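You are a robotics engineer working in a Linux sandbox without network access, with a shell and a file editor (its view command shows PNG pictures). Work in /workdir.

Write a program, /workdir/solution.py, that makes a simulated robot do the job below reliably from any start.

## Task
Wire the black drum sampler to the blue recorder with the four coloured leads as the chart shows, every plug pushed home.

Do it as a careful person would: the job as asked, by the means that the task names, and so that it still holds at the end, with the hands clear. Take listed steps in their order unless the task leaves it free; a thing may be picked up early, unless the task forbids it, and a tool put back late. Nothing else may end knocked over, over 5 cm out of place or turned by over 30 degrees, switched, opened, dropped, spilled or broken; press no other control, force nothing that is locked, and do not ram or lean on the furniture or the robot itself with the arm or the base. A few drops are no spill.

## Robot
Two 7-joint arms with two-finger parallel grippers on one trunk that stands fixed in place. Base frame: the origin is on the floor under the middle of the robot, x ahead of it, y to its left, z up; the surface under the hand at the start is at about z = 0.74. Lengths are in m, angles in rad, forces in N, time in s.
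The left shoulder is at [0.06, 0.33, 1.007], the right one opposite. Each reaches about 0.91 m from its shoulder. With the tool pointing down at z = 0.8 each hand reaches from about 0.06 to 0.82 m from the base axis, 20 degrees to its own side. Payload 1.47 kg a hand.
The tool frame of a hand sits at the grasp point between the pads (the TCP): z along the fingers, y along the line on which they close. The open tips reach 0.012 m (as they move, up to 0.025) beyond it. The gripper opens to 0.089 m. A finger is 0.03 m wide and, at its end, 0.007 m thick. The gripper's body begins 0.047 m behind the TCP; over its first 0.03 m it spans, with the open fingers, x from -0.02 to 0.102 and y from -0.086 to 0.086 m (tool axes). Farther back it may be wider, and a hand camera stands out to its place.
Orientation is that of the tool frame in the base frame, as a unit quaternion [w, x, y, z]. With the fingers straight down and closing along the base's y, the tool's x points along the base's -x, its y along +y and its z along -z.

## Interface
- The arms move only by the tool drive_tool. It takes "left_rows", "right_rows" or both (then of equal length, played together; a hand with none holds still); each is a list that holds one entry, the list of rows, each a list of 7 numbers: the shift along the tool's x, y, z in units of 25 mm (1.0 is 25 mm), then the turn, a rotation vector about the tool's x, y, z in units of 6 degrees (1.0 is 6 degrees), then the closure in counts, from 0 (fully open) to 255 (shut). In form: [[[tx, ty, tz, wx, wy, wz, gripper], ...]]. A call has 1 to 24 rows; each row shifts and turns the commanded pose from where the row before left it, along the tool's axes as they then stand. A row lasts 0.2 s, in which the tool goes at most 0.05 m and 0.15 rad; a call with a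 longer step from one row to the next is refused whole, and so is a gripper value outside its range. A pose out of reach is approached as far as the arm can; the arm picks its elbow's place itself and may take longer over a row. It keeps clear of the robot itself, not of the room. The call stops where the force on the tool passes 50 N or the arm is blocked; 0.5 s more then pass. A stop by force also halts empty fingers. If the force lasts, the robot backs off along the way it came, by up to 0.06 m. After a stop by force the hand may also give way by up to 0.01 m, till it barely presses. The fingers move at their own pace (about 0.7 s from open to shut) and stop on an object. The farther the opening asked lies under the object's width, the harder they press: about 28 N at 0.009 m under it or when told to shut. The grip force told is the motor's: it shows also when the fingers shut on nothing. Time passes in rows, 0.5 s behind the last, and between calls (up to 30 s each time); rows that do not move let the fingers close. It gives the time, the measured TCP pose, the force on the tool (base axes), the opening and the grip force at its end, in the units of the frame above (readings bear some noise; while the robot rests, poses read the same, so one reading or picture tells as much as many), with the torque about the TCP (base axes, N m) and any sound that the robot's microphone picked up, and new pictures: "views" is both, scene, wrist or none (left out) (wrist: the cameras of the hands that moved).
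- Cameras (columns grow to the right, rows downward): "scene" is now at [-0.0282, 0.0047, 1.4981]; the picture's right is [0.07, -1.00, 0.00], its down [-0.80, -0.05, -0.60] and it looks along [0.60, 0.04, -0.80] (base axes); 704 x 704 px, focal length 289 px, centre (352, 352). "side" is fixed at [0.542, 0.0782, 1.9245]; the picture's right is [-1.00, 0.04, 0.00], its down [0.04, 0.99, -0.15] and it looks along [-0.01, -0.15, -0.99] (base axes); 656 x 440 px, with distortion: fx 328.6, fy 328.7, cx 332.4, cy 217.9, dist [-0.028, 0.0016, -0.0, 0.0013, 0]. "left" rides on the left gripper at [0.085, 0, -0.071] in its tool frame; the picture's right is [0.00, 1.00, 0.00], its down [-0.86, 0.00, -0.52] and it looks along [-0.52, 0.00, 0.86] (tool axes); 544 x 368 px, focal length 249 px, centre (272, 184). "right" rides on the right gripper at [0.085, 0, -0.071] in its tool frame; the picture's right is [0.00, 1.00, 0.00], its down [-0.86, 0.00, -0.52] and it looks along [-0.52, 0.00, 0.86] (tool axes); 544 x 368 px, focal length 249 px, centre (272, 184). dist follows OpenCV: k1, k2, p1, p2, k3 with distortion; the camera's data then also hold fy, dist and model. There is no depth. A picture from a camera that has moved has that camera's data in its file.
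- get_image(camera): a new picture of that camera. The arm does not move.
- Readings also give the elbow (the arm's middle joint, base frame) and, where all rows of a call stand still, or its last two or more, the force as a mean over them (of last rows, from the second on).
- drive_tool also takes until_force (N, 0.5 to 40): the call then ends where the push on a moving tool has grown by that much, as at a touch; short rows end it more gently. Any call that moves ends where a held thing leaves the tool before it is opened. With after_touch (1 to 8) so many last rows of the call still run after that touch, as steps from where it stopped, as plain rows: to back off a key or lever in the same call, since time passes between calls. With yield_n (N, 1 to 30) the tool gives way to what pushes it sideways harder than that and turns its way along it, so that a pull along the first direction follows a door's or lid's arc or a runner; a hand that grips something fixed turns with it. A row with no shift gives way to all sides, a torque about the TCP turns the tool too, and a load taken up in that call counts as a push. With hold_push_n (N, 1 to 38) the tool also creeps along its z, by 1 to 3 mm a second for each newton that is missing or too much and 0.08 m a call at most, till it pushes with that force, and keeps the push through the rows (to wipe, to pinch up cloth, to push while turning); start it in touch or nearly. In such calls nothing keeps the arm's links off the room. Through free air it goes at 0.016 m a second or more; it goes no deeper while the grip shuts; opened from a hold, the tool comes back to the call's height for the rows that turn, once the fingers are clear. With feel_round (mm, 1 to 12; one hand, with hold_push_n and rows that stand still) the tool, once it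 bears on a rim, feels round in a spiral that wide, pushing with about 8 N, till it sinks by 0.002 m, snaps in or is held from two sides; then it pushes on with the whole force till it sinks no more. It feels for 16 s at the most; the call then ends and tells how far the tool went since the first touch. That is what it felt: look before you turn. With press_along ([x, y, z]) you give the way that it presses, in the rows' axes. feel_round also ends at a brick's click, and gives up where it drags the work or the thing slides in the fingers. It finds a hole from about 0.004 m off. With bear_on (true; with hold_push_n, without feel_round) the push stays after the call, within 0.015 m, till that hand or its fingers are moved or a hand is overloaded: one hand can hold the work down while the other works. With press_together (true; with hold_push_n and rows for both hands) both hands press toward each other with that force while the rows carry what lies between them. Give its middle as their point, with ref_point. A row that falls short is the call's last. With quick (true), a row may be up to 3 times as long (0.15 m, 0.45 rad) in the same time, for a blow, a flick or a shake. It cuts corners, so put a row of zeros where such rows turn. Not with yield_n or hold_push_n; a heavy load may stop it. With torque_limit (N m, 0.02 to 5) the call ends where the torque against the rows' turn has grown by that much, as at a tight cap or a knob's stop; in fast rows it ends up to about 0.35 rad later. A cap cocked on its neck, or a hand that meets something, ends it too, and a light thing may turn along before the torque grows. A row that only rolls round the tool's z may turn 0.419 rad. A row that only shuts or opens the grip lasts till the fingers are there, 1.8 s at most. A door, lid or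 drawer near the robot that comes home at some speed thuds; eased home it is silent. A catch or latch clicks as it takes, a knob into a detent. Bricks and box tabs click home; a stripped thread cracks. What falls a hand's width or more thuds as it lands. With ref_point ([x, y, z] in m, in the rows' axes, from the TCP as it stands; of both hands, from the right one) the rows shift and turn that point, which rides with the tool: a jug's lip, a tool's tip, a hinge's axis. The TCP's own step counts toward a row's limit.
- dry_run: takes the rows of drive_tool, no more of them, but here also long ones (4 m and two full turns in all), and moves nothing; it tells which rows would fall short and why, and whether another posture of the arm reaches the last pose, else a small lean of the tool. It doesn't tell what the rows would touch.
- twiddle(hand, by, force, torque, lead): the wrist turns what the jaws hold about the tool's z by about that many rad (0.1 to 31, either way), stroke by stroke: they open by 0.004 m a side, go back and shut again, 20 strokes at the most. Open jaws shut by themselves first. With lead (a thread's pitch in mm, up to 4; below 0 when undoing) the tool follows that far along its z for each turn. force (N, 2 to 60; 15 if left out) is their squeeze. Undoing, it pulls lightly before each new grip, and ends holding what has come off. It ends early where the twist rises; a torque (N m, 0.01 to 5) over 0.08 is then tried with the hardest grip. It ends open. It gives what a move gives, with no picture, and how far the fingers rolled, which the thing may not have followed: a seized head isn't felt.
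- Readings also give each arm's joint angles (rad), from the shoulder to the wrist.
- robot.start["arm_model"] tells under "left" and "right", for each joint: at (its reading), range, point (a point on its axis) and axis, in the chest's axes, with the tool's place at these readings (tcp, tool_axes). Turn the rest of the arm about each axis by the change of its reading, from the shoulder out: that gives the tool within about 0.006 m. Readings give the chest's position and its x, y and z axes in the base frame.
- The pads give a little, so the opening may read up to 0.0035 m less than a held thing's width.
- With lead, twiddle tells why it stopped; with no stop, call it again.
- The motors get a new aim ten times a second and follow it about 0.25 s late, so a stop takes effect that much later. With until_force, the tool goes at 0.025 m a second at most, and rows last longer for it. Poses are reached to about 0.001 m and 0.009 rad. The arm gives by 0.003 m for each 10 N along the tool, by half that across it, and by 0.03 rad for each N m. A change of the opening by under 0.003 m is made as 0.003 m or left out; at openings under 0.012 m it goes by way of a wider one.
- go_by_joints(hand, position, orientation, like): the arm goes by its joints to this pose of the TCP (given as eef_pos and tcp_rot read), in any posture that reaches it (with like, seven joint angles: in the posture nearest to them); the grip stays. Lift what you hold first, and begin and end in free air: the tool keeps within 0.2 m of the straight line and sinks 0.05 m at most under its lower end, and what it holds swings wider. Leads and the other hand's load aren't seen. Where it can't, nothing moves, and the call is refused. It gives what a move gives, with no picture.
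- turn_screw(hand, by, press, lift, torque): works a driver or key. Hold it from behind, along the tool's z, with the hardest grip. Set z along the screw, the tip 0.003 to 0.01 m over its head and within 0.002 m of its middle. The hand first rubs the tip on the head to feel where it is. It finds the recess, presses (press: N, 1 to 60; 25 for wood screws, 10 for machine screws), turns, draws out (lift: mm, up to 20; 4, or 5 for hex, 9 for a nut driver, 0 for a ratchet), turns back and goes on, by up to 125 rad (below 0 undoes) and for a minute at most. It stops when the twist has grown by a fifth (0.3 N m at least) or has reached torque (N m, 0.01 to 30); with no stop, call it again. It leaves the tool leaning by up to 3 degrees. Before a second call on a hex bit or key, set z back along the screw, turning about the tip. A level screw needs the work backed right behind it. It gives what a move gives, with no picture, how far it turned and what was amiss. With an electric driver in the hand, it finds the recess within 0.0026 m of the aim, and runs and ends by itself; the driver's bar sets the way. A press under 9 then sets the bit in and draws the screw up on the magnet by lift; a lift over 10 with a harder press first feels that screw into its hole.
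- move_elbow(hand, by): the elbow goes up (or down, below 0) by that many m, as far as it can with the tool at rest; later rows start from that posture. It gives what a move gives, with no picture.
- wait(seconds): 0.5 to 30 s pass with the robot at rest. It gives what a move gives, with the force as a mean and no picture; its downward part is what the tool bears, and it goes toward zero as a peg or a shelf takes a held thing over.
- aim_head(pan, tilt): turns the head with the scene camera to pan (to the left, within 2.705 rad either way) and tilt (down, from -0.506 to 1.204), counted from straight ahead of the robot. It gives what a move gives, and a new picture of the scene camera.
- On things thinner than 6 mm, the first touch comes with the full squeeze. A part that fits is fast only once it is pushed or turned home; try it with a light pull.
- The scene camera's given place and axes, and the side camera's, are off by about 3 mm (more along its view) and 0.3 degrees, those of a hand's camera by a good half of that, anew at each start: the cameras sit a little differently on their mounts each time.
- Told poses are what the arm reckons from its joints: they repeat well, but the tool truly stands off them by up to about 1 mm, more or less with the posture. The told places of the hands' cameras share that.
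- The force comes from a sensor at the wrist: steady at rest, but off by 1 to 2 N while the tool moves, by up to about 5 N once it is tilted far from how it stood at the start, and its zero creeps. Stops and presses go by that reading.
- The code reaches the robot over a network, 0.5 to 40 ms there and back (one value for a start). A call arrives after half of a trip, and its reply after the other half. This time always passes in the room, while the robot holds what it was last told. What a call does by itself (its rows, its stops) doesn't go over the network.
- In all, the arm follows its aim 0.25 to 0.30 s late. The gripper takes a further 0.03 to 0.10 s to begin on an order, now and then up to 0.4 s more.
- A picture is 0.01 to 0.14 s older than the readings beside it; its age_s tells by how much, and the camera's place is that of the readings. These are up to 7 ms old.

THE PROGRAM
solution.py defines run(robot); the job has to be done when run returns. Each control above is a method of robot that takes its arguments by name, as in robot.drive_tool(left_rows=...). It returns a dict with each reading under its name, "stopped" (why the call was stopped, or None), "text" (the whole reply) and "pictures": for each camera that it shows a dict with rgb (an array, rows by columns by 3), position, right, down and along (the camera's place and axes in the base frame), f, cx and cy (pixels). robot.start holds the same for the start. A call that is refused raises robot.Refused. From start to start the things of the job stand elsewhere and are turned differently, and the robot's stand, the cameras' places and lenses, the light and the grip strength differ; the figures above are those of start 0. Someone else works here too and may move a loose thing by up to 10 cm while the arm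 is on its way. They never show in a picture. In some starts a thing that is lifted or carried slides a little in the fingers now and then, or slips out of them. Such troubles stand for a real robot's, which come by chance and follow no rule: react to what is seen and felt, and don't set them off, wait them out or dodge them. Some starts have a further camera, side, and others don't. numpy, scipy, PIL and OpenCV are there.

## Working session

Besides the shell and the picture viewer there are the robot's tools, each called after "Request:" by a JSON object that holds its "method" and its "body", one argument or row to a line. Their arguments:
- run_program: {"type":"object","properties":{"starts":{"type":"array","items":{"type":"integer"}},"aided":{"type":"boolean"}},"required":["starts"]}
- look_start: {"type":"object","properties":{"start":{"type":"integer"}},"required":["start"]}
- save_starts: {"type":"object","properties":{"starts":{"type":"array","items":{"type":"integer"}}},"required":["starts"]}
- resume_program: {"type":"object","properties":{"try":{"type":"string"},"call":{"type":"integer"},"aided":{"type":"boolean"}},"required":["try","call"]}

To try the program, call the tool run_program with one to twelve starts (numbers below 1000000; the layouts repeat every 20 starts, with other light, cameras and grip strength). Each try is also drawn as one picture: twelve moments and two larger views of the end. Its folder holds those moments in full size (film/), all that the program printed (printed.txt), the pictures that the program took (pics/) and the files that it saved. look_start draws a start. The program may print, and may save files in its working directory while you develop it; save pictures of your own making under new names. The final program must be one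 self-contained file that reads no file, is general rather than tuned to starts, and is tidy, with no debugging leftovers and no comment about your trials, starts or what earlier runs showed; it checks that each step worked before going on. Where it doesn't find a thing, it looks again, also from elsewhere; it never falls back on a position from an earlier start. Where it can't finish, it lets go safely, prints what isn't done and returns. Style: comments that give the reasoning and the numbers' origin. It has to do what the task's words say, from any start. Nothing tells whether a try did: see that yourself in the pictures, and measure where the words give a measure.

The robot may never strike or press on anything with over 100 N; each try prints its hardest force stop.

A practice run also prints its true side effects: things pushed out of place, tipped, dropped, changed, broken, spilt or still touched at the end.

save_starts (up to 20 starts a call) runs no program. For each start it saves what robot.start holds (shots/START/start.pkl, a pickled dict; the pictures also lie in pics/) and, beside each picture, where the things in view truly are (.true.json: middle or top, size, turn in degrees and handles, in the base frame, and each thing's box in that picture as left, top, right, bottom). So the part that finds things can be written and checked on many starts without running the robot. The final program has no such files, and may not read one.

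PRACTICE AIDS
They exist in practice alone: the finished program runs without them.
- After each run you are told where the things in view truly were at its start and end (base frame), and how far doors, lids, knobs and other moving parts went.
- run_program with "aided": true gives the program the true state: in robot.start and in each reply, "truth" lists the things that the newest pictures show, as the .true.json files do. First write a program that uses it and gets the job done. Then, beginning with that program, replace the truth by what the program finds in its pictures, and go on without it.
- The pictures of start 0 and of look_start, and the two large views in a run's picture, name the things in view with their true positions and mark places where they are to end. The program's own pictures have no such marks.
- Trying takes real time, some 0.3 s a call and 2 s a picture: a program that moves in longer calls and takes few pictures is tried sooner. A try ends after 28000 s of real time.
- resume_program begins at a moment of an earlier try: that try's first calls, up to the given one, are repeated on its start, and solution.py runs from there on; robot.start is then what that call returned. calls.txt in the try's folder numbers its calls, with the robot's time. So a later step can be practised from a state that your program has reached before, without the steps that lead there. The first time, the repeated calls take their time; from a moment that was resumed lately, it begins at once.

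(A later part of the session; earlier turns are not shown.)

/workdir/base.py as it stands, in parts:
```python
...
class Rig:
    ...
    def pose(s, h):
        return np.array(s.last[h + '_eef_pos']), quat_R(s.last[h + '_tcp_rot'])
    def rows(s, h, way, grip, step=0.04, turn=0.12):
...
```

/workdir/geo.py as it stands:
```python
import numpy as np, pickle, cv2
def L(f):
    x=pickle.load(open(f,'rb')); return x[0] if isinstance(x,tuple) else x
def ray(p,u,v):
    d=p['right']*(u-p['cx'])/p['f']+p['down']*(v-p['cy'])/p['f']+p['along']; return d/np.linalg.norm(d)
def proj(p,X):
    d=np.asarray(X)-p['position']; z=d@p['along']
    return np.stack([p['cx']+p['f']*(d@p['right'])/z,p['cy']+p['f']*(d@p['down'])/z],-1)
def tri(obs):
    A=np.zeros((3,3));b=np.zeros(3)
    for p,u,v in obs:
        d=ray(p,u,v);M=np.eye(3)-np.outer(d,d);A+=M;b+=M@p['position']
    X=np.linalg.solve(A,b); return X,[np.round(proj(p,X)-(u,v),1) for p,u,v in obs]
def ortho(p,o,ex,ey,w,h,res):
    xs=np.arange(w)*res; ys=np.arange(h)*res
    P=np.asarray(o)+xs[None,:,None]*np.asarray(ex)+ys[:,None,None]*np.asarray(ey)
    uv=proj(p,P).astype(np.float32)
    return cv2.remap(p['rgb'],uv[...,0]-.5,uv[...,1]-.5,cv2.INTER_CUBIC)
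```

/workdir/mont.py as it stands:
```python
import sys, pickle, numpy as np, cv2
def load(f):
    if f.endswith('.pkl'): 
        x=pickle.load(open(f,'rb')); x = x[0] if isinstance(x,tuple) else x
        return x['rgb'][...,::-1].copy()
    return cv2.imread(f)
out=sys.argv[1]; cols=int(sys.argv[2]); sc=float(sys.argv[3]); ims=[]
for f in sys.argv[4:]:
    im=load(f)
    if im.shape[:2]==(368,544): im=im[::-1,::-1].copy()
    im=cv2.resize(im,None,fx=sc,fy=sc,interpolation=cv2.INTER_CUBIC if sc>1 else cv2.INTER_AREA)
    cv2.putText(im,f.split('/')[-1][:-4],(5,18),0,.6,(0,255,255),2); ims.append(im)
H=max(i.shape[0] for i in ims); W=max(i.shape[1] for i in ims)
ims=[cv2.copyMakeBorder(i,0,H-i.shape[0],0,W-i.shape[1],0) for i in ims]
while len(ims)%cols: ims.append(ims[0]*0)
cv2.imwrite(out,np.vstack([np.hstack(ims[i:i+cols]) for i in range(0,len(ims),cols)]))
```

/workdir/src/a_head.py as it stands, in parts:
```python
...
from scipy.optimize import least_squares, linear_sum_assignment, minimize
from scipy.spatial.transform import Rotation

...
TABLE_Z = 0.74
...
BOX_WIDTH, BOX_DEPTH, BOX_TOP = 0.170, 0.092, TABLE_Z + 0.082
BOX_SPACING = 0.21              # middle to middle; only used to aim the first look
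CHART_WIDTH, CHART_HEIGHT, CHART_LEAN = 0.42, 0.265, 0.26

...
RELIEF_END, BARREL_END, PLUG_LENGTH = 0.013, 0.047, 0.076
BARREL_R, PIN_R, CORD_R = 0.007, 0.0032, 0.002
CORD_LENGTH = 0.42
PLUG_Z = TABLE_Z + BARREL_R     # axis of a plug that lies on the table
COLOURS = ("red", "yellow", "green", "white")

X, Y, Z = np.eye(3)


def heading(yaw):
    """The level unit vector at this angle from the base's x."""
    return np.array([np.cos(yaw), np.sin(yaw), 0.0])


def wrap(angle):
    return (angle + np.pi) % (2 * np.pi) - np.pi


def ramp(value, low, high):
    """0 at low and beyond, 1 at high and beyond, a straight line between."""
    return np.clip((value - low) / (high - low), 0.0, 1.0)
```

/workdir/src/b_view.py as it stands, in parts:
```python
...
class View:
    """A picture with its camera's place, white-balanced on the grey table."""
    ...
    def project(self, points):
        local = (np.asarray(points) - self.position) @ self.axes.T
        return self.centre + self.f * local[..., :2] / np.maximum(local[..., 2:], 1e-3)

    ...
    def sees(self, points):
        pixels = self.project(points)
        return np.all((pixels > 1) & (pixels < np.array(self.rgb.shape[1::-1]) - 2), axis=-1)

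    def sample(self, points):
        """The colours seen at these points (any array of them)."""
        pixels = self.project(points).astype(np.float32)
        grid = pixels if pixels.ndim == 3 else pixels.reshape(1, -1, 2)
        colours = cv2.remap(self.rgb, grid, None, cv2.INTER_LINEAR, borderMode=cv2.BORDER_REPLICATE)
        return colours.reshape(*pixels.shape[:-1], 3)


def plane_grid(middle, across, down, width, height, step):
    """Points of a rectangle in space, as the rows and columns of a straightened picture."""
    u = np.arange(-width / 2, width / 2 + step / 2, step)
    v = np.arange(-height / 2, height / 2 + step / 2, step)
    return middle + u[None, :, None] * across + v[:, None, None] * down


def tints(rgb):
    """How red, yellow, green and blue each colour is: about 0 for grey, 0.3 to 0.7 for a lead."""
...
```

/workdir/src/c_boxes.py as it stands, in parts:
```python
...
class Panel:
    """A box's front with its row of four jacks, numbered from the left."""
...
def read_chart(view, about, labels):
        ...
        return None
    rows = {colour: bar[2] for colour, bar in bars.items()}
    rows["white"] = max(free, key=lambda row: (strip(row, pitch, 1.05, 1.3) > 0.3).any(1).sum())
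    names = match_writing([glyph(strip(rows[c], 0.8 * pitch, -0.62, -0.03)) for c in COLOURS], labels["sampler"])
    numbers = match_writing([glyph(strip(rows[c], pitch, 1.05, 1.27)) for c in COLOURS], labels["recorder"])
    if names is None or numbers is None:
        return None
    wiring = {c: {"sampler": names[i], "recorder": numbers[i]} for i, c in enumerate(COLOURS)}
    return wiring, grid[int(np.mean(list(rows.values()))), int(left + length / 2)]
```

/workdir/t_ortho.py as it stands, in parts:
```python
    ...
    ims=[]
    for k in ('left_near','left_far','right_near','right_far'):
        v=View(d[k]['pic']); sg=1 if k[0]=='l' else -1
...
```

View /workdir/tmp/m.png

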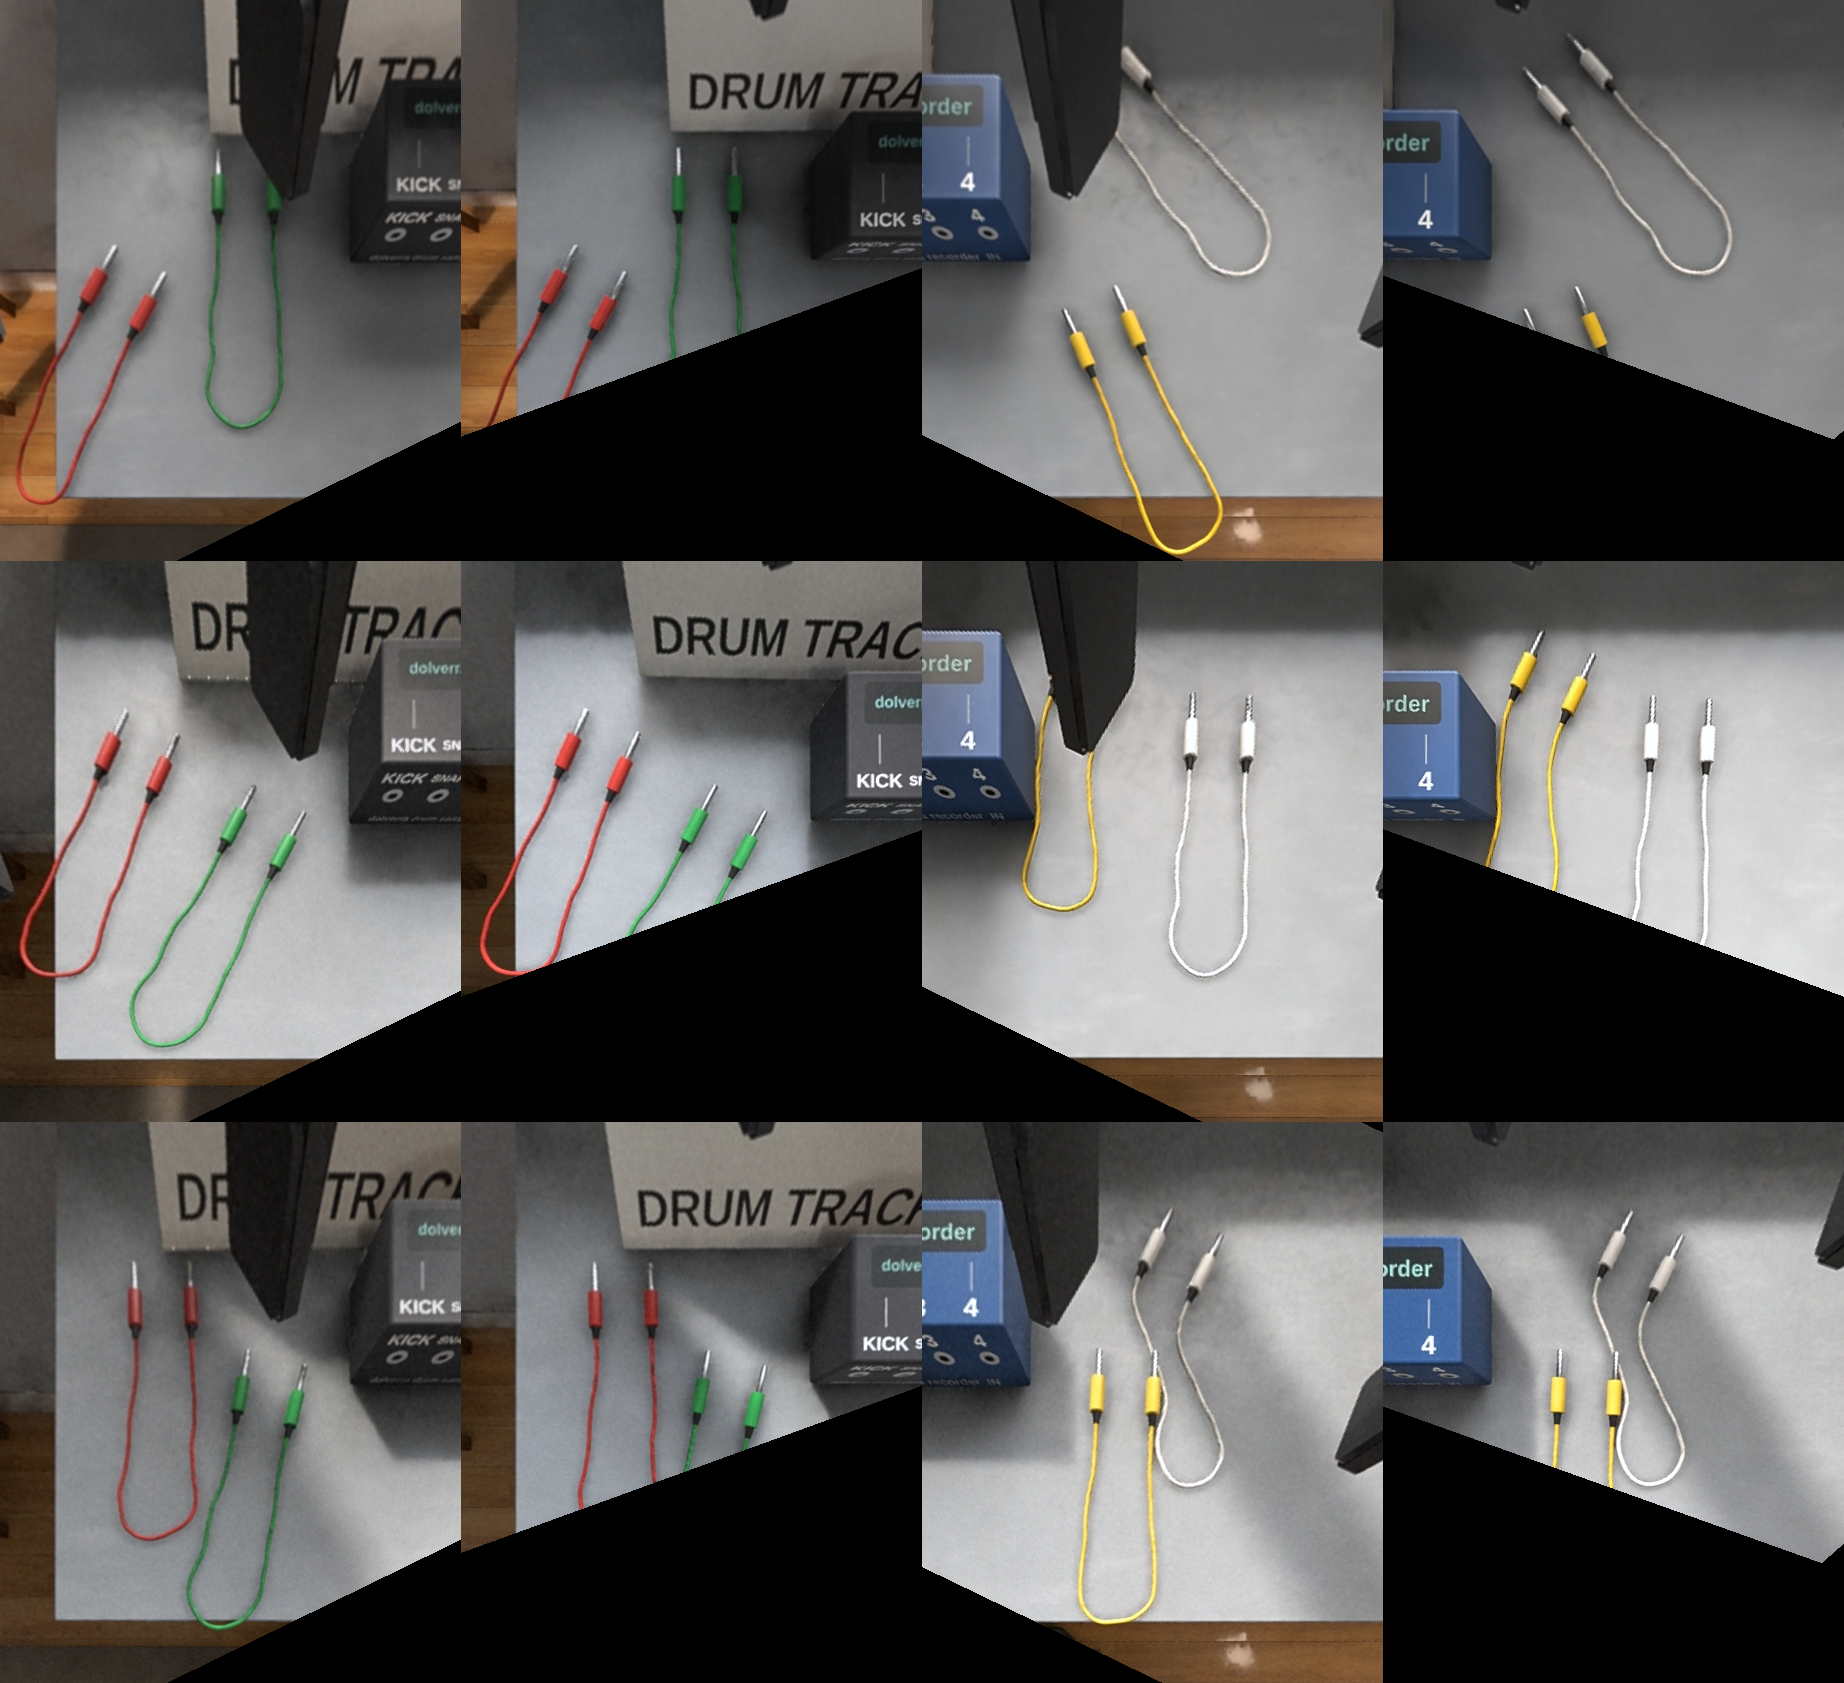

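```bash
cd /workdir && python3 - <<'E'
import pickle, numpy as np
P=pickle.load(open('sv/panels.pkl','rb'))
for s in range(20):
    d=pickle.load(open(f'sv/{s}.pkl','rb'))
    fx=P[s]['sampler'][0]; y0=(P[s]['sampler'][1]+P[s]['recorder'][1])/2
    T={}
    for k in d:
        for t in d[k]['truth']:
            if 'plug' in t['name']: T.setdefault((t['name'][0],round(t['centre'][0],2),round(t['centre'][1],2)),t)
            if t['name']=='wiring chart': ch=t
    print(s,'face %.3f y0 %.3f'%(fx,y0),'chart',np.round(np.array(ch['centre'][:2])-[fx,y0],3),ch['yaw'],ch['size'],' '.join('%s(%.2f,%.2f,%d)'%(k[0],t['centre'][0]-fx,t['centre'][1]-y0,t['yaw']+90) for k,t in sorted(T.items())))
d=pickle.load(open('sv/0.pkl','rb'))
print({t['name'] for k in d for t in d[k]['truth']})
E
python3 mont.py tmp/m.png 2 1.3 runs/006_start10/pics/*chart* 2>/dev/null; ls runs/006_start10 runs/006_start10/pics | head -60
```

```text
0 face 0.592 y0 0.001 chart [0.23  0.106] -92.0 [0.42, 0.193, 0.265] g(0.01,0.29,20) g(0.03,0.24,20) r(-0.07,0.44,29) r(-0.04,0.39,29) w(0.11,-0.44,-16) w(0.13,-0.39,-16) y(0.14,-0.30,-35) y(0.18,-0.25,-35)
1 face 0.644 y0 -0.002 chart [0.23  0.112] -91.0 [0.42, 0.193, 0.265] g(0.00,0.28,17) g(0.02,0.22,17) r(0.05,0.39,-14) r(0.06,0.44,-14) w(0.14,-0.42,-26) w(0.17,-0.37,-26) y(0.07,-0.29,-17) y(0.09,-0.23,-17)
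2 face 0.543 y0 -0.053 chart [0.235 0.128] -90.0 [0.42, 0.193, 0.265] g(0.02,0.22,5) g(0.01,0.28,5) r(0.04,0.37,-4) r(0.05,0.42,-4) w(0.12,-0.29,-13) w(0.13,-0.24,-13) y(-0.01,-0.27,-22) y(0.01,-0.22,-22)
3 face 0.591 y0 0.000 chart [0.236 0.096] -91.0 [0.42, 0.193, 0.265] g(0.06,0.26,-19) g(0.08,0.31,-19) r(-0.03,0.37,-32) r(-0.00,0.42,-32) w(0.03,-0.40,6) w(0.03,-0.35,6) y(-0.01,-0.28,-21) y(0.01,-0.23,-21)
4 face 0.540 y0 -0.001 chart [0.234 0.145] -89.0 [0.42, 0.193, 0.265] g(-0.01,0.24,-5) g(-0.00,0.29,-5) r(0.02,0.34,-4) r(0.02,0.40,-4) w(0.04,-0.45,-24) w(0.06,-0.40,-24) y(0.18,-0.26,3) y(0.17,-0.21,3)
5 face 0.541 y0 0.002 chart [0.232 0.105] -91.0 [0.42, 0.193, 0.265] g(-0.04,0.32,9) g(-0.03,0.26,4) r(0.12,0.42,16) r(0.14,0.37,16) w(-0.01,-0.36,-7) w(0.00,-0.41,-5) y(0.06,-0.24,14) y(0.07,-0.30,15)
6 face 0.492 y0 -0.099 chart [0.236 0.124] -90.0 [0.42, 0.193, 0.265] g(0.02,0.29,16) g(0.04,0.24,15) r(0.04,0.39,19) r(0.06,0.34,19) w(0.01,-0.39,25) w(0.04,-0.44,25) y(0.12,-0.31,-8) y(0.12,-0.26,-8)
7 face 0.592 y0 -0.101 chart [0.236 0.126] -90.0 [0.42, 0.193, 0.265] g(-0.01,0.23,-21) g(0.01,0.29,-21) r(0.11,0.44,26) r(0.14,0.39,26) w(0.13,-0.37,-15) w(0.15,-0.31,-15) y(0.01,-0.28,5) y(0.00,-0.23,5)
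8 face 0.495 y0 0.051 chart [0.239 0.137] -90.0 [0.42, 0.193, 0.265] g(0.07,0.28,3) g(0.06,0.33,3) r(-0.05,0.26,1) r(-0.05,0.32,1) w(-0.01,-0.35,35) w(0.02,-0.39,36) y(0.15,-0.26,38) y(0.18,-0.30,38)
9 face 0.589 y0 0.048 chart [0.234 0.145] -91.0 [0.42, 0.193, 0.265] g(-0.02,0.24,-25) g(0.00,0.29,-25) r(0.13,0.45,5) r(0.14,0.39,5) w(-0.00,-0.38,15) w(0.01,-0.44,15) y(-0.07,-0.13,5) y(-0.06,-0.18,5)
10 face 0.690 y0 0.099 chart [0.229 0.123] -90.0 [0.42, 0.193, 0.265] g(0.07,0.27,0) g(0.07,0.32,0) r(-0.04,0.40,-29) r(-0.02,0.44,-28) w(0.16,-0.24,40) w(0.20,-0.29,40) y(-0.08,-0.24,23) y(-0.06,-0.29,23)
11 face 0.487 y0 0.051 chart [0.235 0.124] -90.0 [0.42, 0.193, 0.265] g(-0.06,0.23,-24) g(-0.04,0.28,-24) r(0.17,0.39,-2) r(0.17,0.44,-2) w(0.13,-0.38,14) w(0.14,-0.43,14) y(0.14,-0.25,17) y(0.15,-0.31,17)
12 face 0.691 y0 0.051 chart [0.238 0.148] -91.0 [0.42, 0.193, 0.265] g(-0.02,0.25,-28) g(0.00,0.30,-28) r(0.05,0.38,-24) r(0.08,0.43,-24) w(0.08,-0.40,-3) w(0.09,-0.35,-3) y(0.13,-0.27,-25) y(0.15,-0.22,-25)
13 face 0.592 y0 -0.000 chart [0.233 0.169] -90.0 [0.42, 0.193, 0.265] g(-0.02,0.25,-13) g(-0.01,0.30,-10) r(0.08,0.35,1) r(0.08,0.41,1) w(0.12,-0.36,-26) w(0.14,-0.31,-26) y(-0.01,-0.31,-3) y(-0.00,-0.26,-3)
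14 face 0.540 y0 0.100 chart [0.234 0.106] -89.0 [0.42, 0.193, 0.265] g(-0.06,0.28,27) g(-0.03,0.23,27) r(0.12,0.40,-7) r(0.13,0.46,-7) w(0.06,-0.41,1) w(0.06,-0.35,1) y(-0.01,-0.26,-6) y(-0.01,-0.21,-6)
15 face 0.491 y0 0.049 chart [0.233 0.052] -87.0 [0.42, 0.193, 0.265] g(-0.02,0.28,16) g(-0.01,0.22,16) r(0.00,0.42,4) r(0.01,0.36,4) w(0.14,-0.36,-21) w(0.16,-0.31,-21) y(-0.06,-0.21,-2) y(-0.06,-0.15,-2)
16 face 0.592 y0 -0.000 chart [0.236 0.125] -90.0 [0.42, 0.193, 0.265] g(0.04,0.22,-7) g(0.05,0.28,-7) r(-0.03,0.45,10) r(-0.02,0.39,10) w(0.00,-0.44,-24) w(0.03,-0.39,-24) y(-0.04,-0.29,-26) y(-0.01,-0.24,-26)
17 face 0.543 y0 -0.100 chart [0.232 0.137] -92.0 [0.42, 0.193, 0.265] g(-0.09,0.20,-27) g(-0.06,0.25,-27) r(0.04,0.38,-3) r(0.04,0.44,-3) w(0.08,-0.39,-27) w(0.11,-0.34,-27) y(-0.06,-0.31,-29) y(-0.03,-0.26,-29)
18 face 0.639 y0 0.001 chart [0.24  0.124] -89.0 [0.42, 0.193, 0.265] g(-0.06,0.27,-11) g(-0.05,0.32,-14) r(0.15,0.45,17) r(0.17,0.40,17) w(0.13,-0.40,36) w(0.17,-0.45,36) y(0.09,-0.26,14) y(0.10,-0.31,14)
19 face 0.542 y0 -0.001 chart [0.24  0.141] -89.0 [0.42, 0.193, 0.265] g(-0.02,0.25,-35) g(0.02,0.30,-35) r(0.09,0.39,-23) r(0.11,0.44,-23) w(0.07,-0.45,-6) w(0.08,-0.40,-6) y(0.14,-0.32,-12) y(0.15,-0.26,-12)
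{'green plug', 'green lead', 'yellow lead', 'wiring chart', 'red plug', 'black pickup', 'gold pickup', 'red lead', 'white lead', 'white plug', 'pickup ring', 'tailpiece', 'yellow plug'}
runs/006_start10:
calls.txt
film
film.png
pics
printed.txt
solution.py
survey.pkl

runs/006_start10/pics:
000_left.json
000_left.png
000_right.json
000_right.png
000_scene.json
000_scene.png
000_side.json
000_side.png
004_scene.json
004_scene.png
006_left.json
006_left.png
008_left.json
008_left.png
011_left.json
011_left.png
013_left.json
013_left.png
015_left.json
015_left.png
020_right.json
020_right.png
023_right.json
023_right.png
025_right.json
025_right.png
027_right.json
027_right.png
```

```bash
cd /workdir && python3 - <<'E'
import pickle, cv2, numpy as np
d=pickle.load(open('sv/10.pkl','rb'))
a=d['head']['pic']['rgb'][100:560]; 
b=d['chart']['pic']['rgb'][::-1,::-1]; c=d['right_far']['pic']['rgb'][::-1,::-1]; e=d['left_far']['pic']['rgb'][::-1,::-1]
top=np.zeros((460,1088*1,3),np.uint8); top[:,:704]=a
im=np.vstack([top,np.hstack([b,c]),np.hstack([e,d['right_near']['pic']['rgb'][::-1,::-1]])])
cv2.imwrite('tmp/m.png',cv2.resize(im[...,::-1],None,fx=1.4,fy=1.4,interpolation=cv2.INTER_CUBIC))
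E
```

```text
(no output)
```

View /workdir/tmp/m.png

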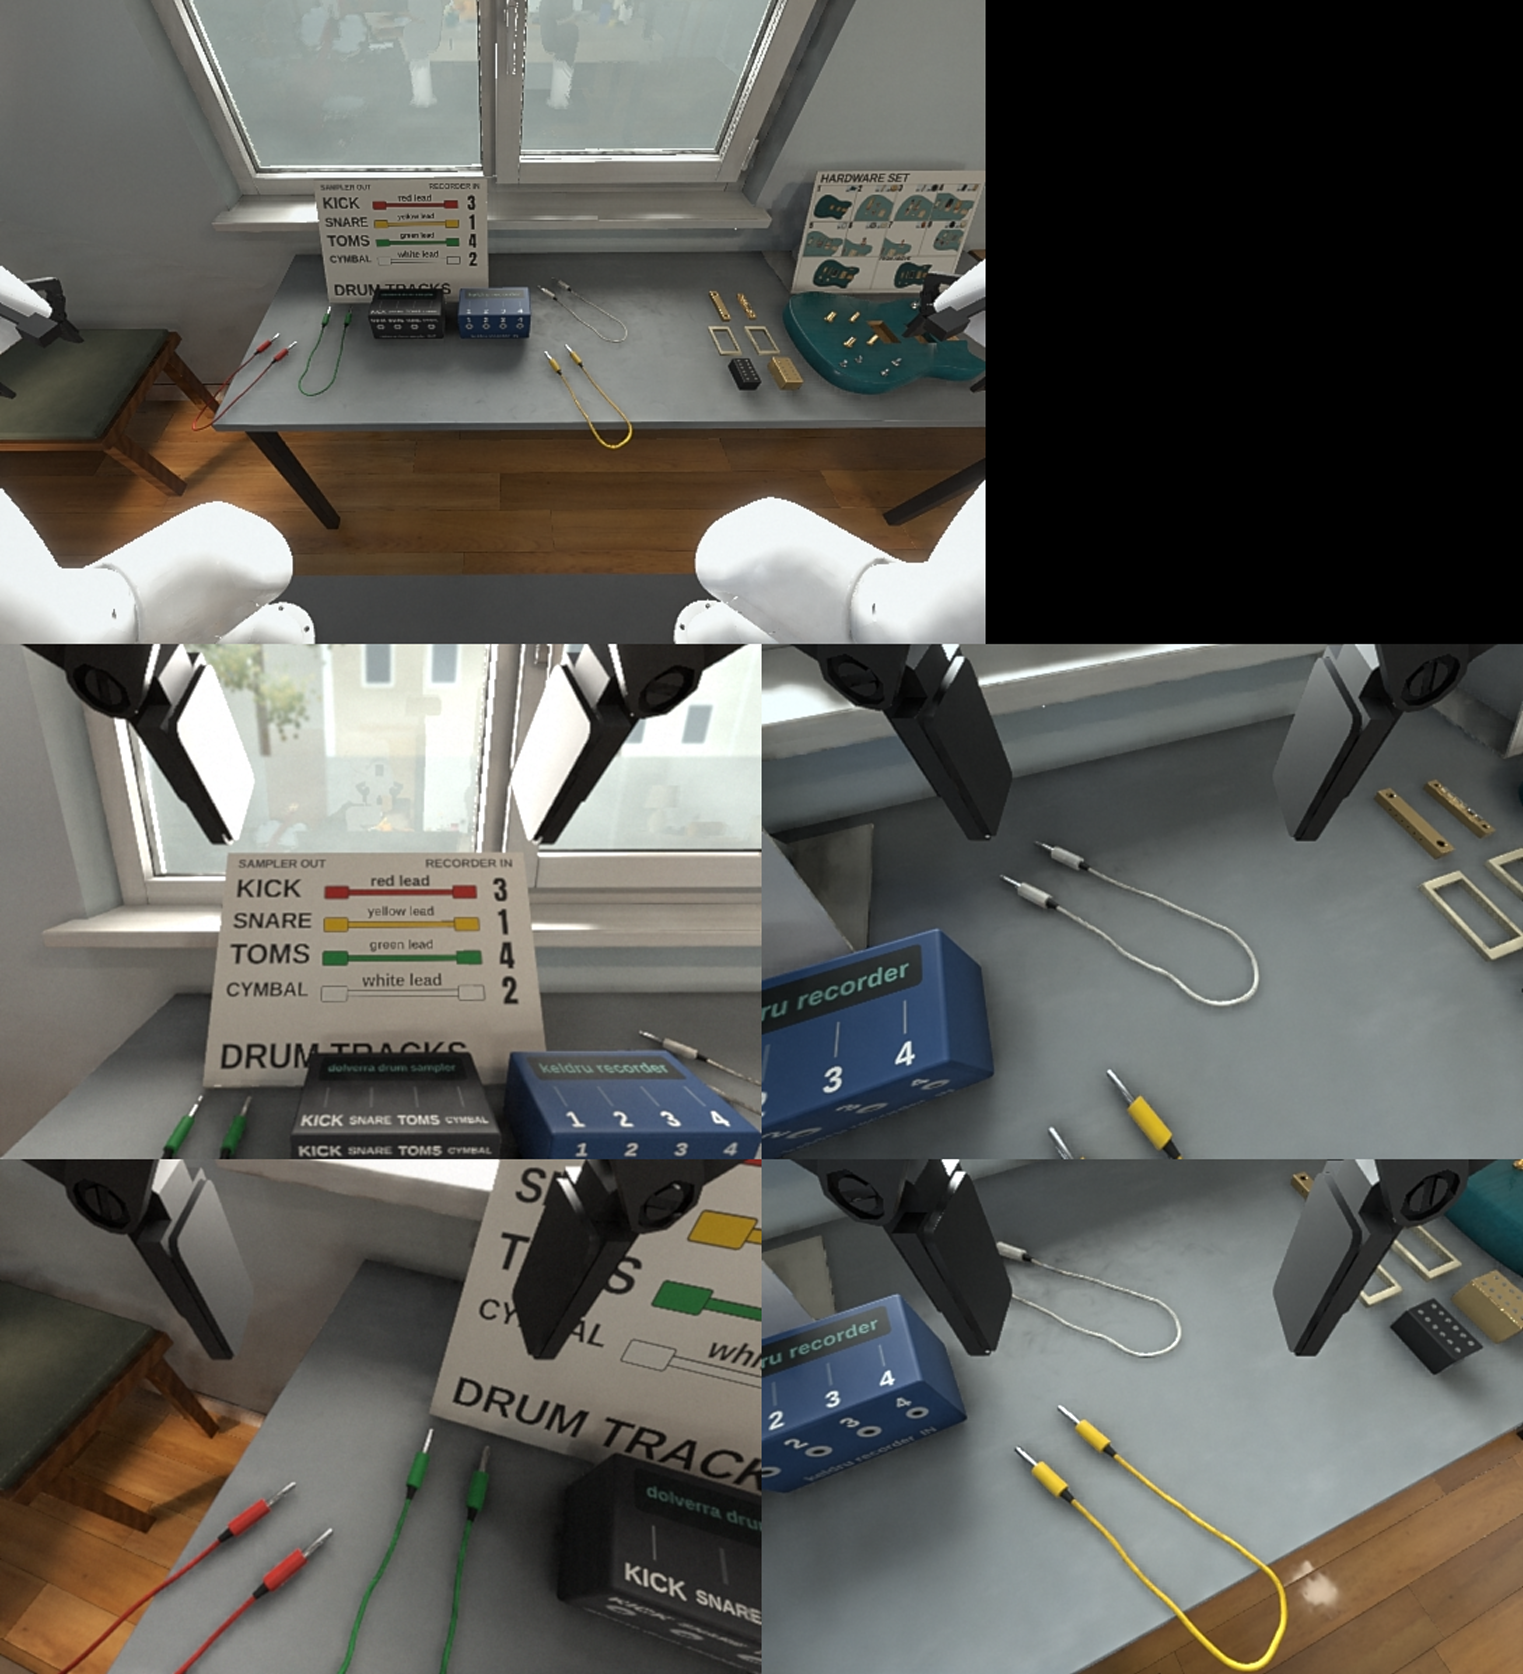

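```bash
cd /workdir && python3 - <<'E'
import pickle, numpy as np
from geo import *
np.set_printoptions(precision=3,suppress=True)
d=pickle.load(open('sv/10.pkl','rb')); H=d['head']['pic']; C=d['chart']['pic']
h=lambda u,v:(H,u/1.4,v/1.4+100); c=lambda u,v:(C,544-u/1.4,368-(v-644)/1.4)
for n,a,b in [('top left',h(316,181),c(228,853)),('top right',h(487,179),c(523,853)),('foot left',h(329,302),c(203,1087)),('sill',h(213,222),c(42,932)),('table back left',h(295,254),c(176,994))]:
    print(n,*tri([a,b]))
E
```

```text
top left [0.955 0.423 1.007] [array([-0.4,  0.1]), array([-0.7,  0. ])]
top right [0.968 0.014 1.005] [array([0.1, 0.2]), array([0.3, 0.3])]
foot left [0.836 0.439 0.729] [array([0.1, 0.2]), array([0.1, 0.4])]
sill [0.986 0.742 0.879] [array([ 0.1, -0.2]), array([ 0.4, -0.3])]
table back left [1.052 0.595 0.73 ] [array([ 0.2, -0.3]), array([ 0.6, -0.5])]
```

```bash
cd /workdir && sed -i 's/CHART_LEAN = 0.42, 0.265, 0.26/CHART_LEAN = 0.42, 0.265, 0.45/' src/a_head.py && python3 - <<'E'
import re
s=open('/workdir/src/c_boxes.py').read()
s=s.replace("""    return wiring, grid[int(np.mean(list(rows.values()))), int(left + length / 2)]
""","""    # The bars' true length tells how far along the ray the chart stands.
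    seen = grid[int(np.mean(list(rows.values()))), int(left + length / 2)]
    return wiring, view.position + (seen - view.position) * BAR_LENGTH / (length * step)
""")
open('/workdir/src/c_boxes.py','w').write(s)
s=open('/workdir/src/a_head.py').read()
s=s.replace("CHART_LEAN = 0.42, 0.265, 0.45\n","CHART_LEAN = 0.42, 0.265, 0.45\nBAR_LENGTH = 0.21\n")
open('/workdir/src/a_head.py','w').write(s)
E
sed -i 's/P\[.sampler.\].middle+\[0.17,0,0.12\]/P["sampler"].middle+[0.215,0,0.12]/' t_boxes.py; python3 t_boxes.py | sed 's/.*\] *-\?[0-9.]* (/(/'
```

```text
(2.12 0.45) (3.15 0.45) (True, array([-0.01 , -0.035,  0.024])) [0.23  0.001]
(2.67 0.84) (3.11 0.51) (True, array([-0.008, -0.038,  0.024])) [0.23  0.007]
(2.83 1.14) (2.96 0.25) (True, array([-0.007, -0.038,  0.022])) [0.235 0.023]
(2.94 1.24) (3.12 0.49) (True, array([-0.009, -0.033,  0.024])) [ 0.236 -0.009]
(3.47 1.28) (2.77 0.43) (True, array([-0.01 , -0.034,  0.023])) [0.234 0.04 ]
(3.19 1.35) (3.04 0.61) (True, array([-0.009, -0.032,  0.023])) [0.232 0.001]
(2.73 0.90) (2.92 0.52) (True, array([-0.008, -0.032,  0.022])) [0.236 0.019]
(2.61 0.89) (2.94 0.22) (True, array([-0.004, -0.036,  0.021])) [0.236 0.021]
(2.40 0.90) (3.16 0.40) (True, array([-0.003, -0.034,  0.022])) [0.239 0.032]
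(1.90 0.38) (3.01 0.35) (True, array([-0.012, -0.037,  0.023])) [0.234 0.04 ]
(2.96 1.21) (3.17 0.63) (True, array([-0.009, -0.036,  0.022])) [0.229 0.018]
(3.09 1.33) (2.96 0.44) (True, array([-0.013, -0.032,  0.024])) [0.235 0.019]
(2.35 0.61) (2.86 0.47) (True, array([-0.008, -0.03 ,  0.022])) [0.238 0.042]
(2.98 1.12) (2.94 0.37) (True, array([-0.006, -0.035,  0.021])) [0.233 0.064]
(3.04 0.95) (3.11 0.30) (True, array([-0.009, -0.034,  0.023])) [0.234 0.001]
(3.00 0.99) (3.12 0.61) (True, array([-0.001, -0.035,  0.02 ])) [ 0.233 -0.053]
(3.60 1.51) (2.86 0.56) (True, array([-0.009, -0.035,  0.023])) [0.236 0.02 ]
(2.43 0.66) (3.03 0.61) (True, array([-0.007, -0.036,  0.021])) [0.232 0.032]
(3.42 1.44) (2.96 0.44) (True, array([-0.01 , -0.034,  0.021])) [0.24  0.019]
(3.52 1.37) (3.03 0.52) (True, array([-0.007, -0.036,  0.022])) [0.24  0.036][ WARN:0@7.461] global loadsave.cpp:1063 imwrite_ Unsupported depth image for selected encoder is fallbacked to CV_8U.
```

```bash
cd /workdir && sed -i 's/BAR_LENGTH = 0.21/BAR_LENGTH = 0.203/' src/a_head.py && sed -i 's/^from scipy.spatial.transform import Rotation/from scipy.spatial import ConvexHull\nfrom scipy.spatial.transform import Rotation/' src/a_head.py && cat > src/d_shapes.py <<'E'
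# ---------------------------------------------------------------------------------------------
# Shapes that the gripper keeps clear of, and that hide parts of a picture

class Solid:
    """A convex body, given by its corners."""

    def __init__(self, corners):
        self.corners = np.array(corners)
        self.faces = ConvexHull(self.corners).equations

    def distance(self, points):
        """How far the nearest of the points stays outside (a little more, near a corner)."""
        return (points @ self.faces[:, :3].T + self.faces[:, 3]).max(1).min()


def block(origin, yaw, along, across, heights):
    """An upright block with these (from, to) extents about a point, turned by yaw."""
    return Solid([origin + a * heading(yaw) + b * heading(yaw + np.pi / 2) + h * Z
                  for a in along for b in across for h in heights])


def box_solid(panel):
    return block(panel.middle * (1, 1, 0), panel.yaw, (0, BOX_DEPTH), (-BOX_WIDTH / 2, BOX_WIDTH / 2),
                 (TABLE_Z, BOX_TOP))


def chart_solid(bars, yaw):
    """The leaning board and its prop.  The bars' middle lies 0.035 right of the board's."""
    slope = np.tan(CHART_LEAN)
    foot = bars + 0.035 * heading(yaw + np.pi / 2) - (bars[2] - TABLE_Z) * (Z + slope * heading(yaw))
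    outline = (0, 0), (slope * CHART_HEIGHT, CHART_HEIGHT), (0.19, 0)
    return Solid([foot + a * heading(yaw) + h * Z + side * CHART_WIDTH / 2 * heading(yaw + np.pi / 2)
                  for a, h in outline for side in (-1, 1)])


def finger_sections(gap):
    """(z, inner y, outer y) along a finger in the tool's frame, from its tip to its knuckle."""
    tip = TIP_Z - 0.012 * ramp(gap, 0.035, 0.089)
    widths = (0.0, 0.007), (0.018, 0.007), (0.022, 0.010), (0.036, 0.011), (0.042, 0.018), (0.054, 0.033)
    return [(tip - up, gap / 2, gap / 2 + width) for up, width in widths]


def gripper_points(gap):
    """Points all over the outside of the gripper, its camera and the wrist, in the tool's frame."""
    points = [(x, side * y, z) for z, inner, outer in finger_sections(gap)
              for x in (-FINGER_HALF, 0, FINGER_HALF) for y in (inner, outer) for side in (-1, 1)]
    # The body's figures are the task's; with the fingers nearly shut its links stand in to 0.06.
    half = max(0.06, gap / 2 + 0.042)
    for z in (-0.047, -0.06, -0.08, -0.11):
        points += [(x, y, z) for x in (-0.02, 0, 0.02) for y in np.linspace(-half, half, 7)]
        points += [(x, y, z) for x in (0.04, 0.06, 0.08, 0.102) for y in np.linspace(-0.045, 0.045, 5)]
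    points += [(0.048 * np.cos(a), 0.048 * np.sin(a), z)
               for a in np.arange(0, 2 * np.pi, np.pi / 6) for z in np.arange(-0.09, -0.3, -0.03)]
    return np.array(points)


def finger_solids(position, rotation, gap):
    """The two fingers of a hand in this pose."""
    return [Solid([position + rotation @ (x, side * y, z) for z, inner, outer in finger_sections(gap)
                   for x in (-FINGER_HALF, FINGER_HALF) for y in (inner, outer)]) for side in (-1, 1)]


E
cat > src/e_plugs.py <<'E'
# ---------------------------------------------------------------------------------------------
# Plugs and cords on the table

class Plug:
    """A plug that lies on the table: the middle of its barrel and the way its pin points."""

    def __init__(self, colour, middle, yaw, score=0.0):
        self.colour, self.middle, self.yaw, self.score = colour, middle, wrap(yaw), score

    def at(self, along):
        """The point of its axis so far from its tail."""
        return self.middle + (along - BARREL_MIDDLE) * heading(self.yaw)

    def solid(self):
        return block(self.at(0), self.yaw, (0, PLUG_LENGTH), (-BARREL_R, BARREL_R), (-BARREL_R, BARREL_R))


class TableMap:
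    """A picture straightened onto the plugs' level, a millimetre to the pixel, and what is where in it.

    The layers run from 0 to 1: one for each lead's colour, and "dark" for small black things.
    """
    STEP = 0.001

    def __init__(self, view, middle, width, depth, hiding):
        self.grid = plane_grid(np.array([*middle[:2], PLUG_Z]), -Y, -X, width, depth, self.STEP)
        self.eye = view.position
        hidden = np.zeros(view.rgb.shape[:2], np.uint8)
        for solid in hiding:
            outline = cv2.convexHull(np.clip(view.project(solid.corners), -5000, 5000).astype(np.int32))
            cv2.fillConvexPoly(hidden, outline, 1)
        hidden = cv2.remap(hidden, view.project(self.grid).astype(np.float32), None, cv2.INTER_NEAREST)
        self.seen = view.sees(self.grid) & (hidden == 0)
        rgb = view.sample(self.grid)
        grey = cv2.GaussianBlur(rgb.mean(-1), (0, 0), 0.7)
        # A median over three barrel widths gives the table's brightness, in light and in shade.
        table = cv2.medianBlur(np.clip(grey, 0, 255).astype(np.uint8), 41) + 1.0
        tint = tints(rgb)
        self.layers = {c: ramp(tint[c], *TINT_RANGE[c]) for c in COLOURS[:3]}
        colourless = ramp(np.ptp(rgb, axis=-1) / (grey + 12), 0.4, 0.25)
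        # In bright light the white runs into the camera's limit and has less to spare.
        spare = np.clip(0.45 * (255 / table - 1), 0.08, 0.22)
        self.layers["white"] = ramp((grey / table - 1) / spare, 0.2, 1.0) * colourless
        self.layers["dark"] = ramp(rgb.max(-1) / table, 0.85, 0.45)
        self.layers = {k: (layer * self.seen).astype(np.float32) for k, layer in self.layers.items()}

    def read(self, layer, points):
        """A layer's values at these places (x, y)."""
        offset = (self.grid[0, 0, :2] - points[..., :2]) / self.STEP
        return ndimage.map_coordinates(self.layers[layer], np.moveaxis(offset, -1, 0), order=1)

    def likeness(self, colour, poses):
        """How like a plug the map is at each pose (x, y of the barrel's middle, yaw); 1 at best."""
        poses = np.atleast_2d(poses)
        cos, sin = np.cos(poses[:, 2:]), np.sin(poses[:, 2:])

        def part(layer, along, across):
            a, b = (np.array(np.meshgrid(along, across)).reshape(2, -1) * 0.001)
            points = np.stack([poses[:, :1] + a * cos - b * sin, poses[:, 1:2] + a * sin + b * cos], -1)
            return self.read(layer, points).reshape(len(poses), len(across), len(along))

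        barrel = part(colour, np.linspace(-16, 16, 9), (-5, -2.5, 0, 2.5, 5)).mean((1, 2))
        flanks = part(colour, np.linspace(-14, 14, 5), (-12, -9.5, 9.5, 12)).mean((1, 2))
        ends = part(colour, (-25, -22, 22, 25), (-6, 6)).mean((1, 2))
        relief = part("dark", (-27, -24.5, -22), (-1.5, 0, 1.5)).mean((1, 2))
        around = part("dark", (-27, -24), (-8, 8)).mean((1, 2))
        cord = part(colour, (-38, -42, -46), np.linspace(-8, 8, 11)).max(1).mean(1)
        return (barrel - flanks - 0.5 * ends) * (0.15 + 0.55 * (relief - 0.7 * around) + 0.3 * cord)

    def plugs(self, colour):
        """The plugs of this colour, the clearest first."""
        # A 9 mm mean keeps a barrel and loses a cord.
        thick = cv2.blur(cv2.blur(self.layers[colour], (9, 9)), (5, 5))
        alone = thick - cv2.blur(self.layers[colour], (33, 33))
        peaks = (alone == ndimage.maximum_filter(alone, 13)) & (alone > 0.17)
        seeds = self.grid[peaks][np.argsort(-alone[peaks])[:40]]
        found = []
        for seed in seeds:
            trials = np.array([[*(seed + shift * heading(yaw))[:2], yaw]
                               for yaw in np.arange(0, 2 * np.pi, np.pi / 18) for shift in np.arange(-4, 5) * 0.003])
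            scores = self.likeness(colour, trials)
            if scores.max() < 0.6 * PLUG_SCORE:
                continue
            start = trials[scores.argmax()]
            best = minimize(lambda pose: -self.likeness(colour, pose)[0], start, method="Nelder-Mead",
                            options={"initial_simplex": start + np.vstack([np.zeros(3), np.diag([0.002, 0.002, 0.08])]),
                                     "xatol": 2e-4, "fatol": 1e-3, "maxfev": 90})
            if -best.fun > PLUG_SCORE:
                found.append(Plug(colour, np.array([*best.x[:2], PLUG_Z]), best.x[2], -best.fun))
        return distinct(found)


def distinct(plugs):
    """Of plugs that lie in one place only the clearest; the clearest first."""
    kept = []
    for plug in sorted(plugs, key=lambda p: -p.score):
        if all(np.linalg.norm(plug.middle - other.middle) > 0.013
               and (abs(np.cross(heading(other.yaw), plug.middle - other.middle)[2]) > 0.010
                    or np.linalg.norm(plug.middle - other.middle) > 0.04) for other in kept):
            kept.append(plug)
    return kept


E
python3 - <<'E'
s=open('/workdir/src/a_head.py').read()
s=s.replace("""BARREL_R, PIN_R""","""BARREL_MIDDLE = (RELIEF_END + BARREL_END) / 2
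BARREL_R, PIN_R""")
s=s.replace("""
X, Y, Z = np.eye(3)""","""TINT_RANGE = {"red": (0.08, 0.35), "yellow": (0.12, 0.4), "green": (0.05, 0.25)}
PLUG_SCORE = 0.2

TIP_Z = 0.0247                  # the nearly shut fingertips beyond the TCP, felt on the table
FINGER_HALF = 0.016

X, Y, Z = np.eye(3)""")
open('/workdir/src/a_head.py','w').write(s)
E
cat > t_plugs.py <<'E'
import pickle, glob, sys, time
exec(''.join(open(f).read() for f in sorted(glob.glob('src/[a-e]_*.py'))))
np.set_printoptions(precision=3, suppress=True)
PLUG_SCORE=0.08
P=pickle.load(open('sv/panels.pkl','rb')); E=[]; crops=[]; fp=[]
for s in range(20):
    d=pickle.load(open(f'sv/{s}.pkl','rb')); pan={k:Panel(*v) for k,v in P[s].items()}
    mid=(pan['sampler'].middle+pan['recorder'].middle)/2
    T={}
    for k in d:
        for t in d[k]['truth']:
            if 'plug' in t['name']: T.setdefault((t['name'][0],round(t['centre'][0],2),round(t['centre'][1],2)),t)
            if t['name']=='wiring chart': ch=t
    solids=[box_solid(p) for p in pan.values()]+[chart_solid(np.array(ch['centre'])+[-0.02,-0.035,0.023],0)]
    best={k:0 for k in T}
    for k in ('left_near','left_far','right_near','right_far'):
        v=View(d[k]['pic']); sg=1 if k[0]=='l' else -1; t0=time.time()
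        m=TableMap(v,mid+[-0.02,sg*0.33,0],0.6,0.6,solids+finger_solids(*d[k]['pose'],0.089))
        for c in COLOURS:
            for p in m.plugs(c):
                cen=p.at(0.038); key=min(T,key=lambda q:np.linalg.norm(T[q]['centre'][:2]-cen[:2])); t=T[key]
                e=cen[:2]-t['centre'][:2]; ey=wrap(p.yaw-np.radians(t['yaw']+90))
                g=plane_grid(p.middle,-heading(p.yaw+np.pi/2),-heading(p.yaw),0.05,0.12,0.0007); im=np.clip(v.sample(g),0,255).astype(np.uint8)[...,::-1].copy()
                cv2.putText(im,'%d%s %.2f'%(s,c[0],p.score),(0,12),0,.4,(0,255,255),1)
                if key[0]==c[0] and np.linalg.norm(e)<0.012 and abs(ey)<0.5:
                    h=heading(np.radians(t['yaw']+90)); E.append((COLOURS.index(c),e@h[:2]*1000,np.cross(h,[*e,0])[2]*1000,np.degrees(ey),p.score)); best[key]=max(best[key],p.score)
                    crops.append((p.score,im))
                else: fp.append((p.score,im))
    print(s,'%.1fs'%(time.time()-t0),' '.join('%s%.2f'%(k[0],v) for k,v in sorted(best.items())))
E=np.array(E)
for i,c in enumerate(COLOURS): e=E[(E[:,0]==i)&(E[:,4]>.25)]; print(c,len(e),e[:,1:].mean(0),e[:,1:].std(0),abs(e[:,1:4]).max(0))
crops.sort(key=lambda c:c[0]); fp.sort(key=lambda c:-c[0]); print(len(fp))
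ims=[c[1] for c in crops[:44]]+([c[1] for c in fp[:44]]+[crops[0][1]*0]*44)[:44]
cv2.imwrite('tmp/m.png',np.vstack([np.hstack(ims[i:i+22]) for i in range(0,88,22)]))
E
python3 t_plugs.py
```

```text
0 2.5s g0.99 g0.99 r0.99 r0.99 w0.93 w0.97 y0.96 y0.92
1 1.9s g0.99 g1.00 r0.99 r0.92 w0.95 w0.97 y0.98 y0.96
2 1.7s g0.99 g1.00 r1.00 r0.99 w1.00 w0.97 y0.98 y0.99
3 1.5s g1.00 g1.00 r1.00 r0.99 w0.94 w0.97 y1.00 y1.00
4 2.6s g0.98 g1.00 r1.00 r1.00 w0.99 w0.99 y1.00 y1.00
5 1.1s g1.00 g1.00 r0.94 r0.98 w1.00 w0.99 y0.99 y0.99
6 2.4s g0.98 g0.99 r0.99 r0.98 w0.93 w0.93 y0.99 y1.00
7 2.1s g1.00 g0.99 r0.98 r0.97 w1.00 w0.98 y1.00 y1.00
8 1.7s g1.00 g1.00 r0.99 r1.00 w0.83 w0.79 y0.86 y0.76
9 1.0s g1.00 g1.00 r0.96 r0.98 w0.97 w0.96 y0.94 y0.99
10 1.1s g1.00 g1.00 r0.94 r0.87 w0.90 w0.88 y0.95 y0.93
11 2.8s g0.96 g0.96 r0.98 r0.92 w0.96 w0.93 y0.98 y0.95
12 3.3s g1.00 g1.00 r0.96 r0.88 w0.95 w1.00 y0.95 y0.93
13 3.7s g1.00 g1.00 r1.00 r1.00 w0.98 w0.99 y0.99 y0.98
14 2.2s g0.92 g0.91 r1.00 r0.97 w0.91 w0.91 y1.00 y1.00
15 1.4s g0.97 g0.89 r1.00 r1.00 w0.97 w0.96 y0.99 y0.99
16 1.2s g1.00 g1.00 r1.00 r1.00 w0.96 w0.97 y0.96 y0.98
17 1.8s g0.99 g1.00 r1.00 r1.00 w0.97 w0.94 y0.96 y0.95
18 3.5s g1.00 g1.00 r0.95 r0.94 w0.82 w0.88 y0.99 y0.94
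19 2.8s g1.00 g1.00 r0.98 r0.94 w0.93 w0.97 y0.93 y0.95
red 80 [ 1.119 -0.182  0.615  0.94 ] [1.613 1.615 2.267 0.089] [5.662 3.923 6.708]
yellow 65 [-0.868  0.691  0.243  0.91 ] [1.974 1.828 3.175 0.134] [ 4.767  4.045 16.642]
green 72 [ 0.631 -0.408 -0.313  0.971] [1.44  1.601 2.292 0.072] [4.42  3.568 9.948]
white 78 [ 1.628  0.205 -1.252  0.918] [2.244 2.071 3.283 0.08 ] [7.821 4.982 8.051]
1310
```

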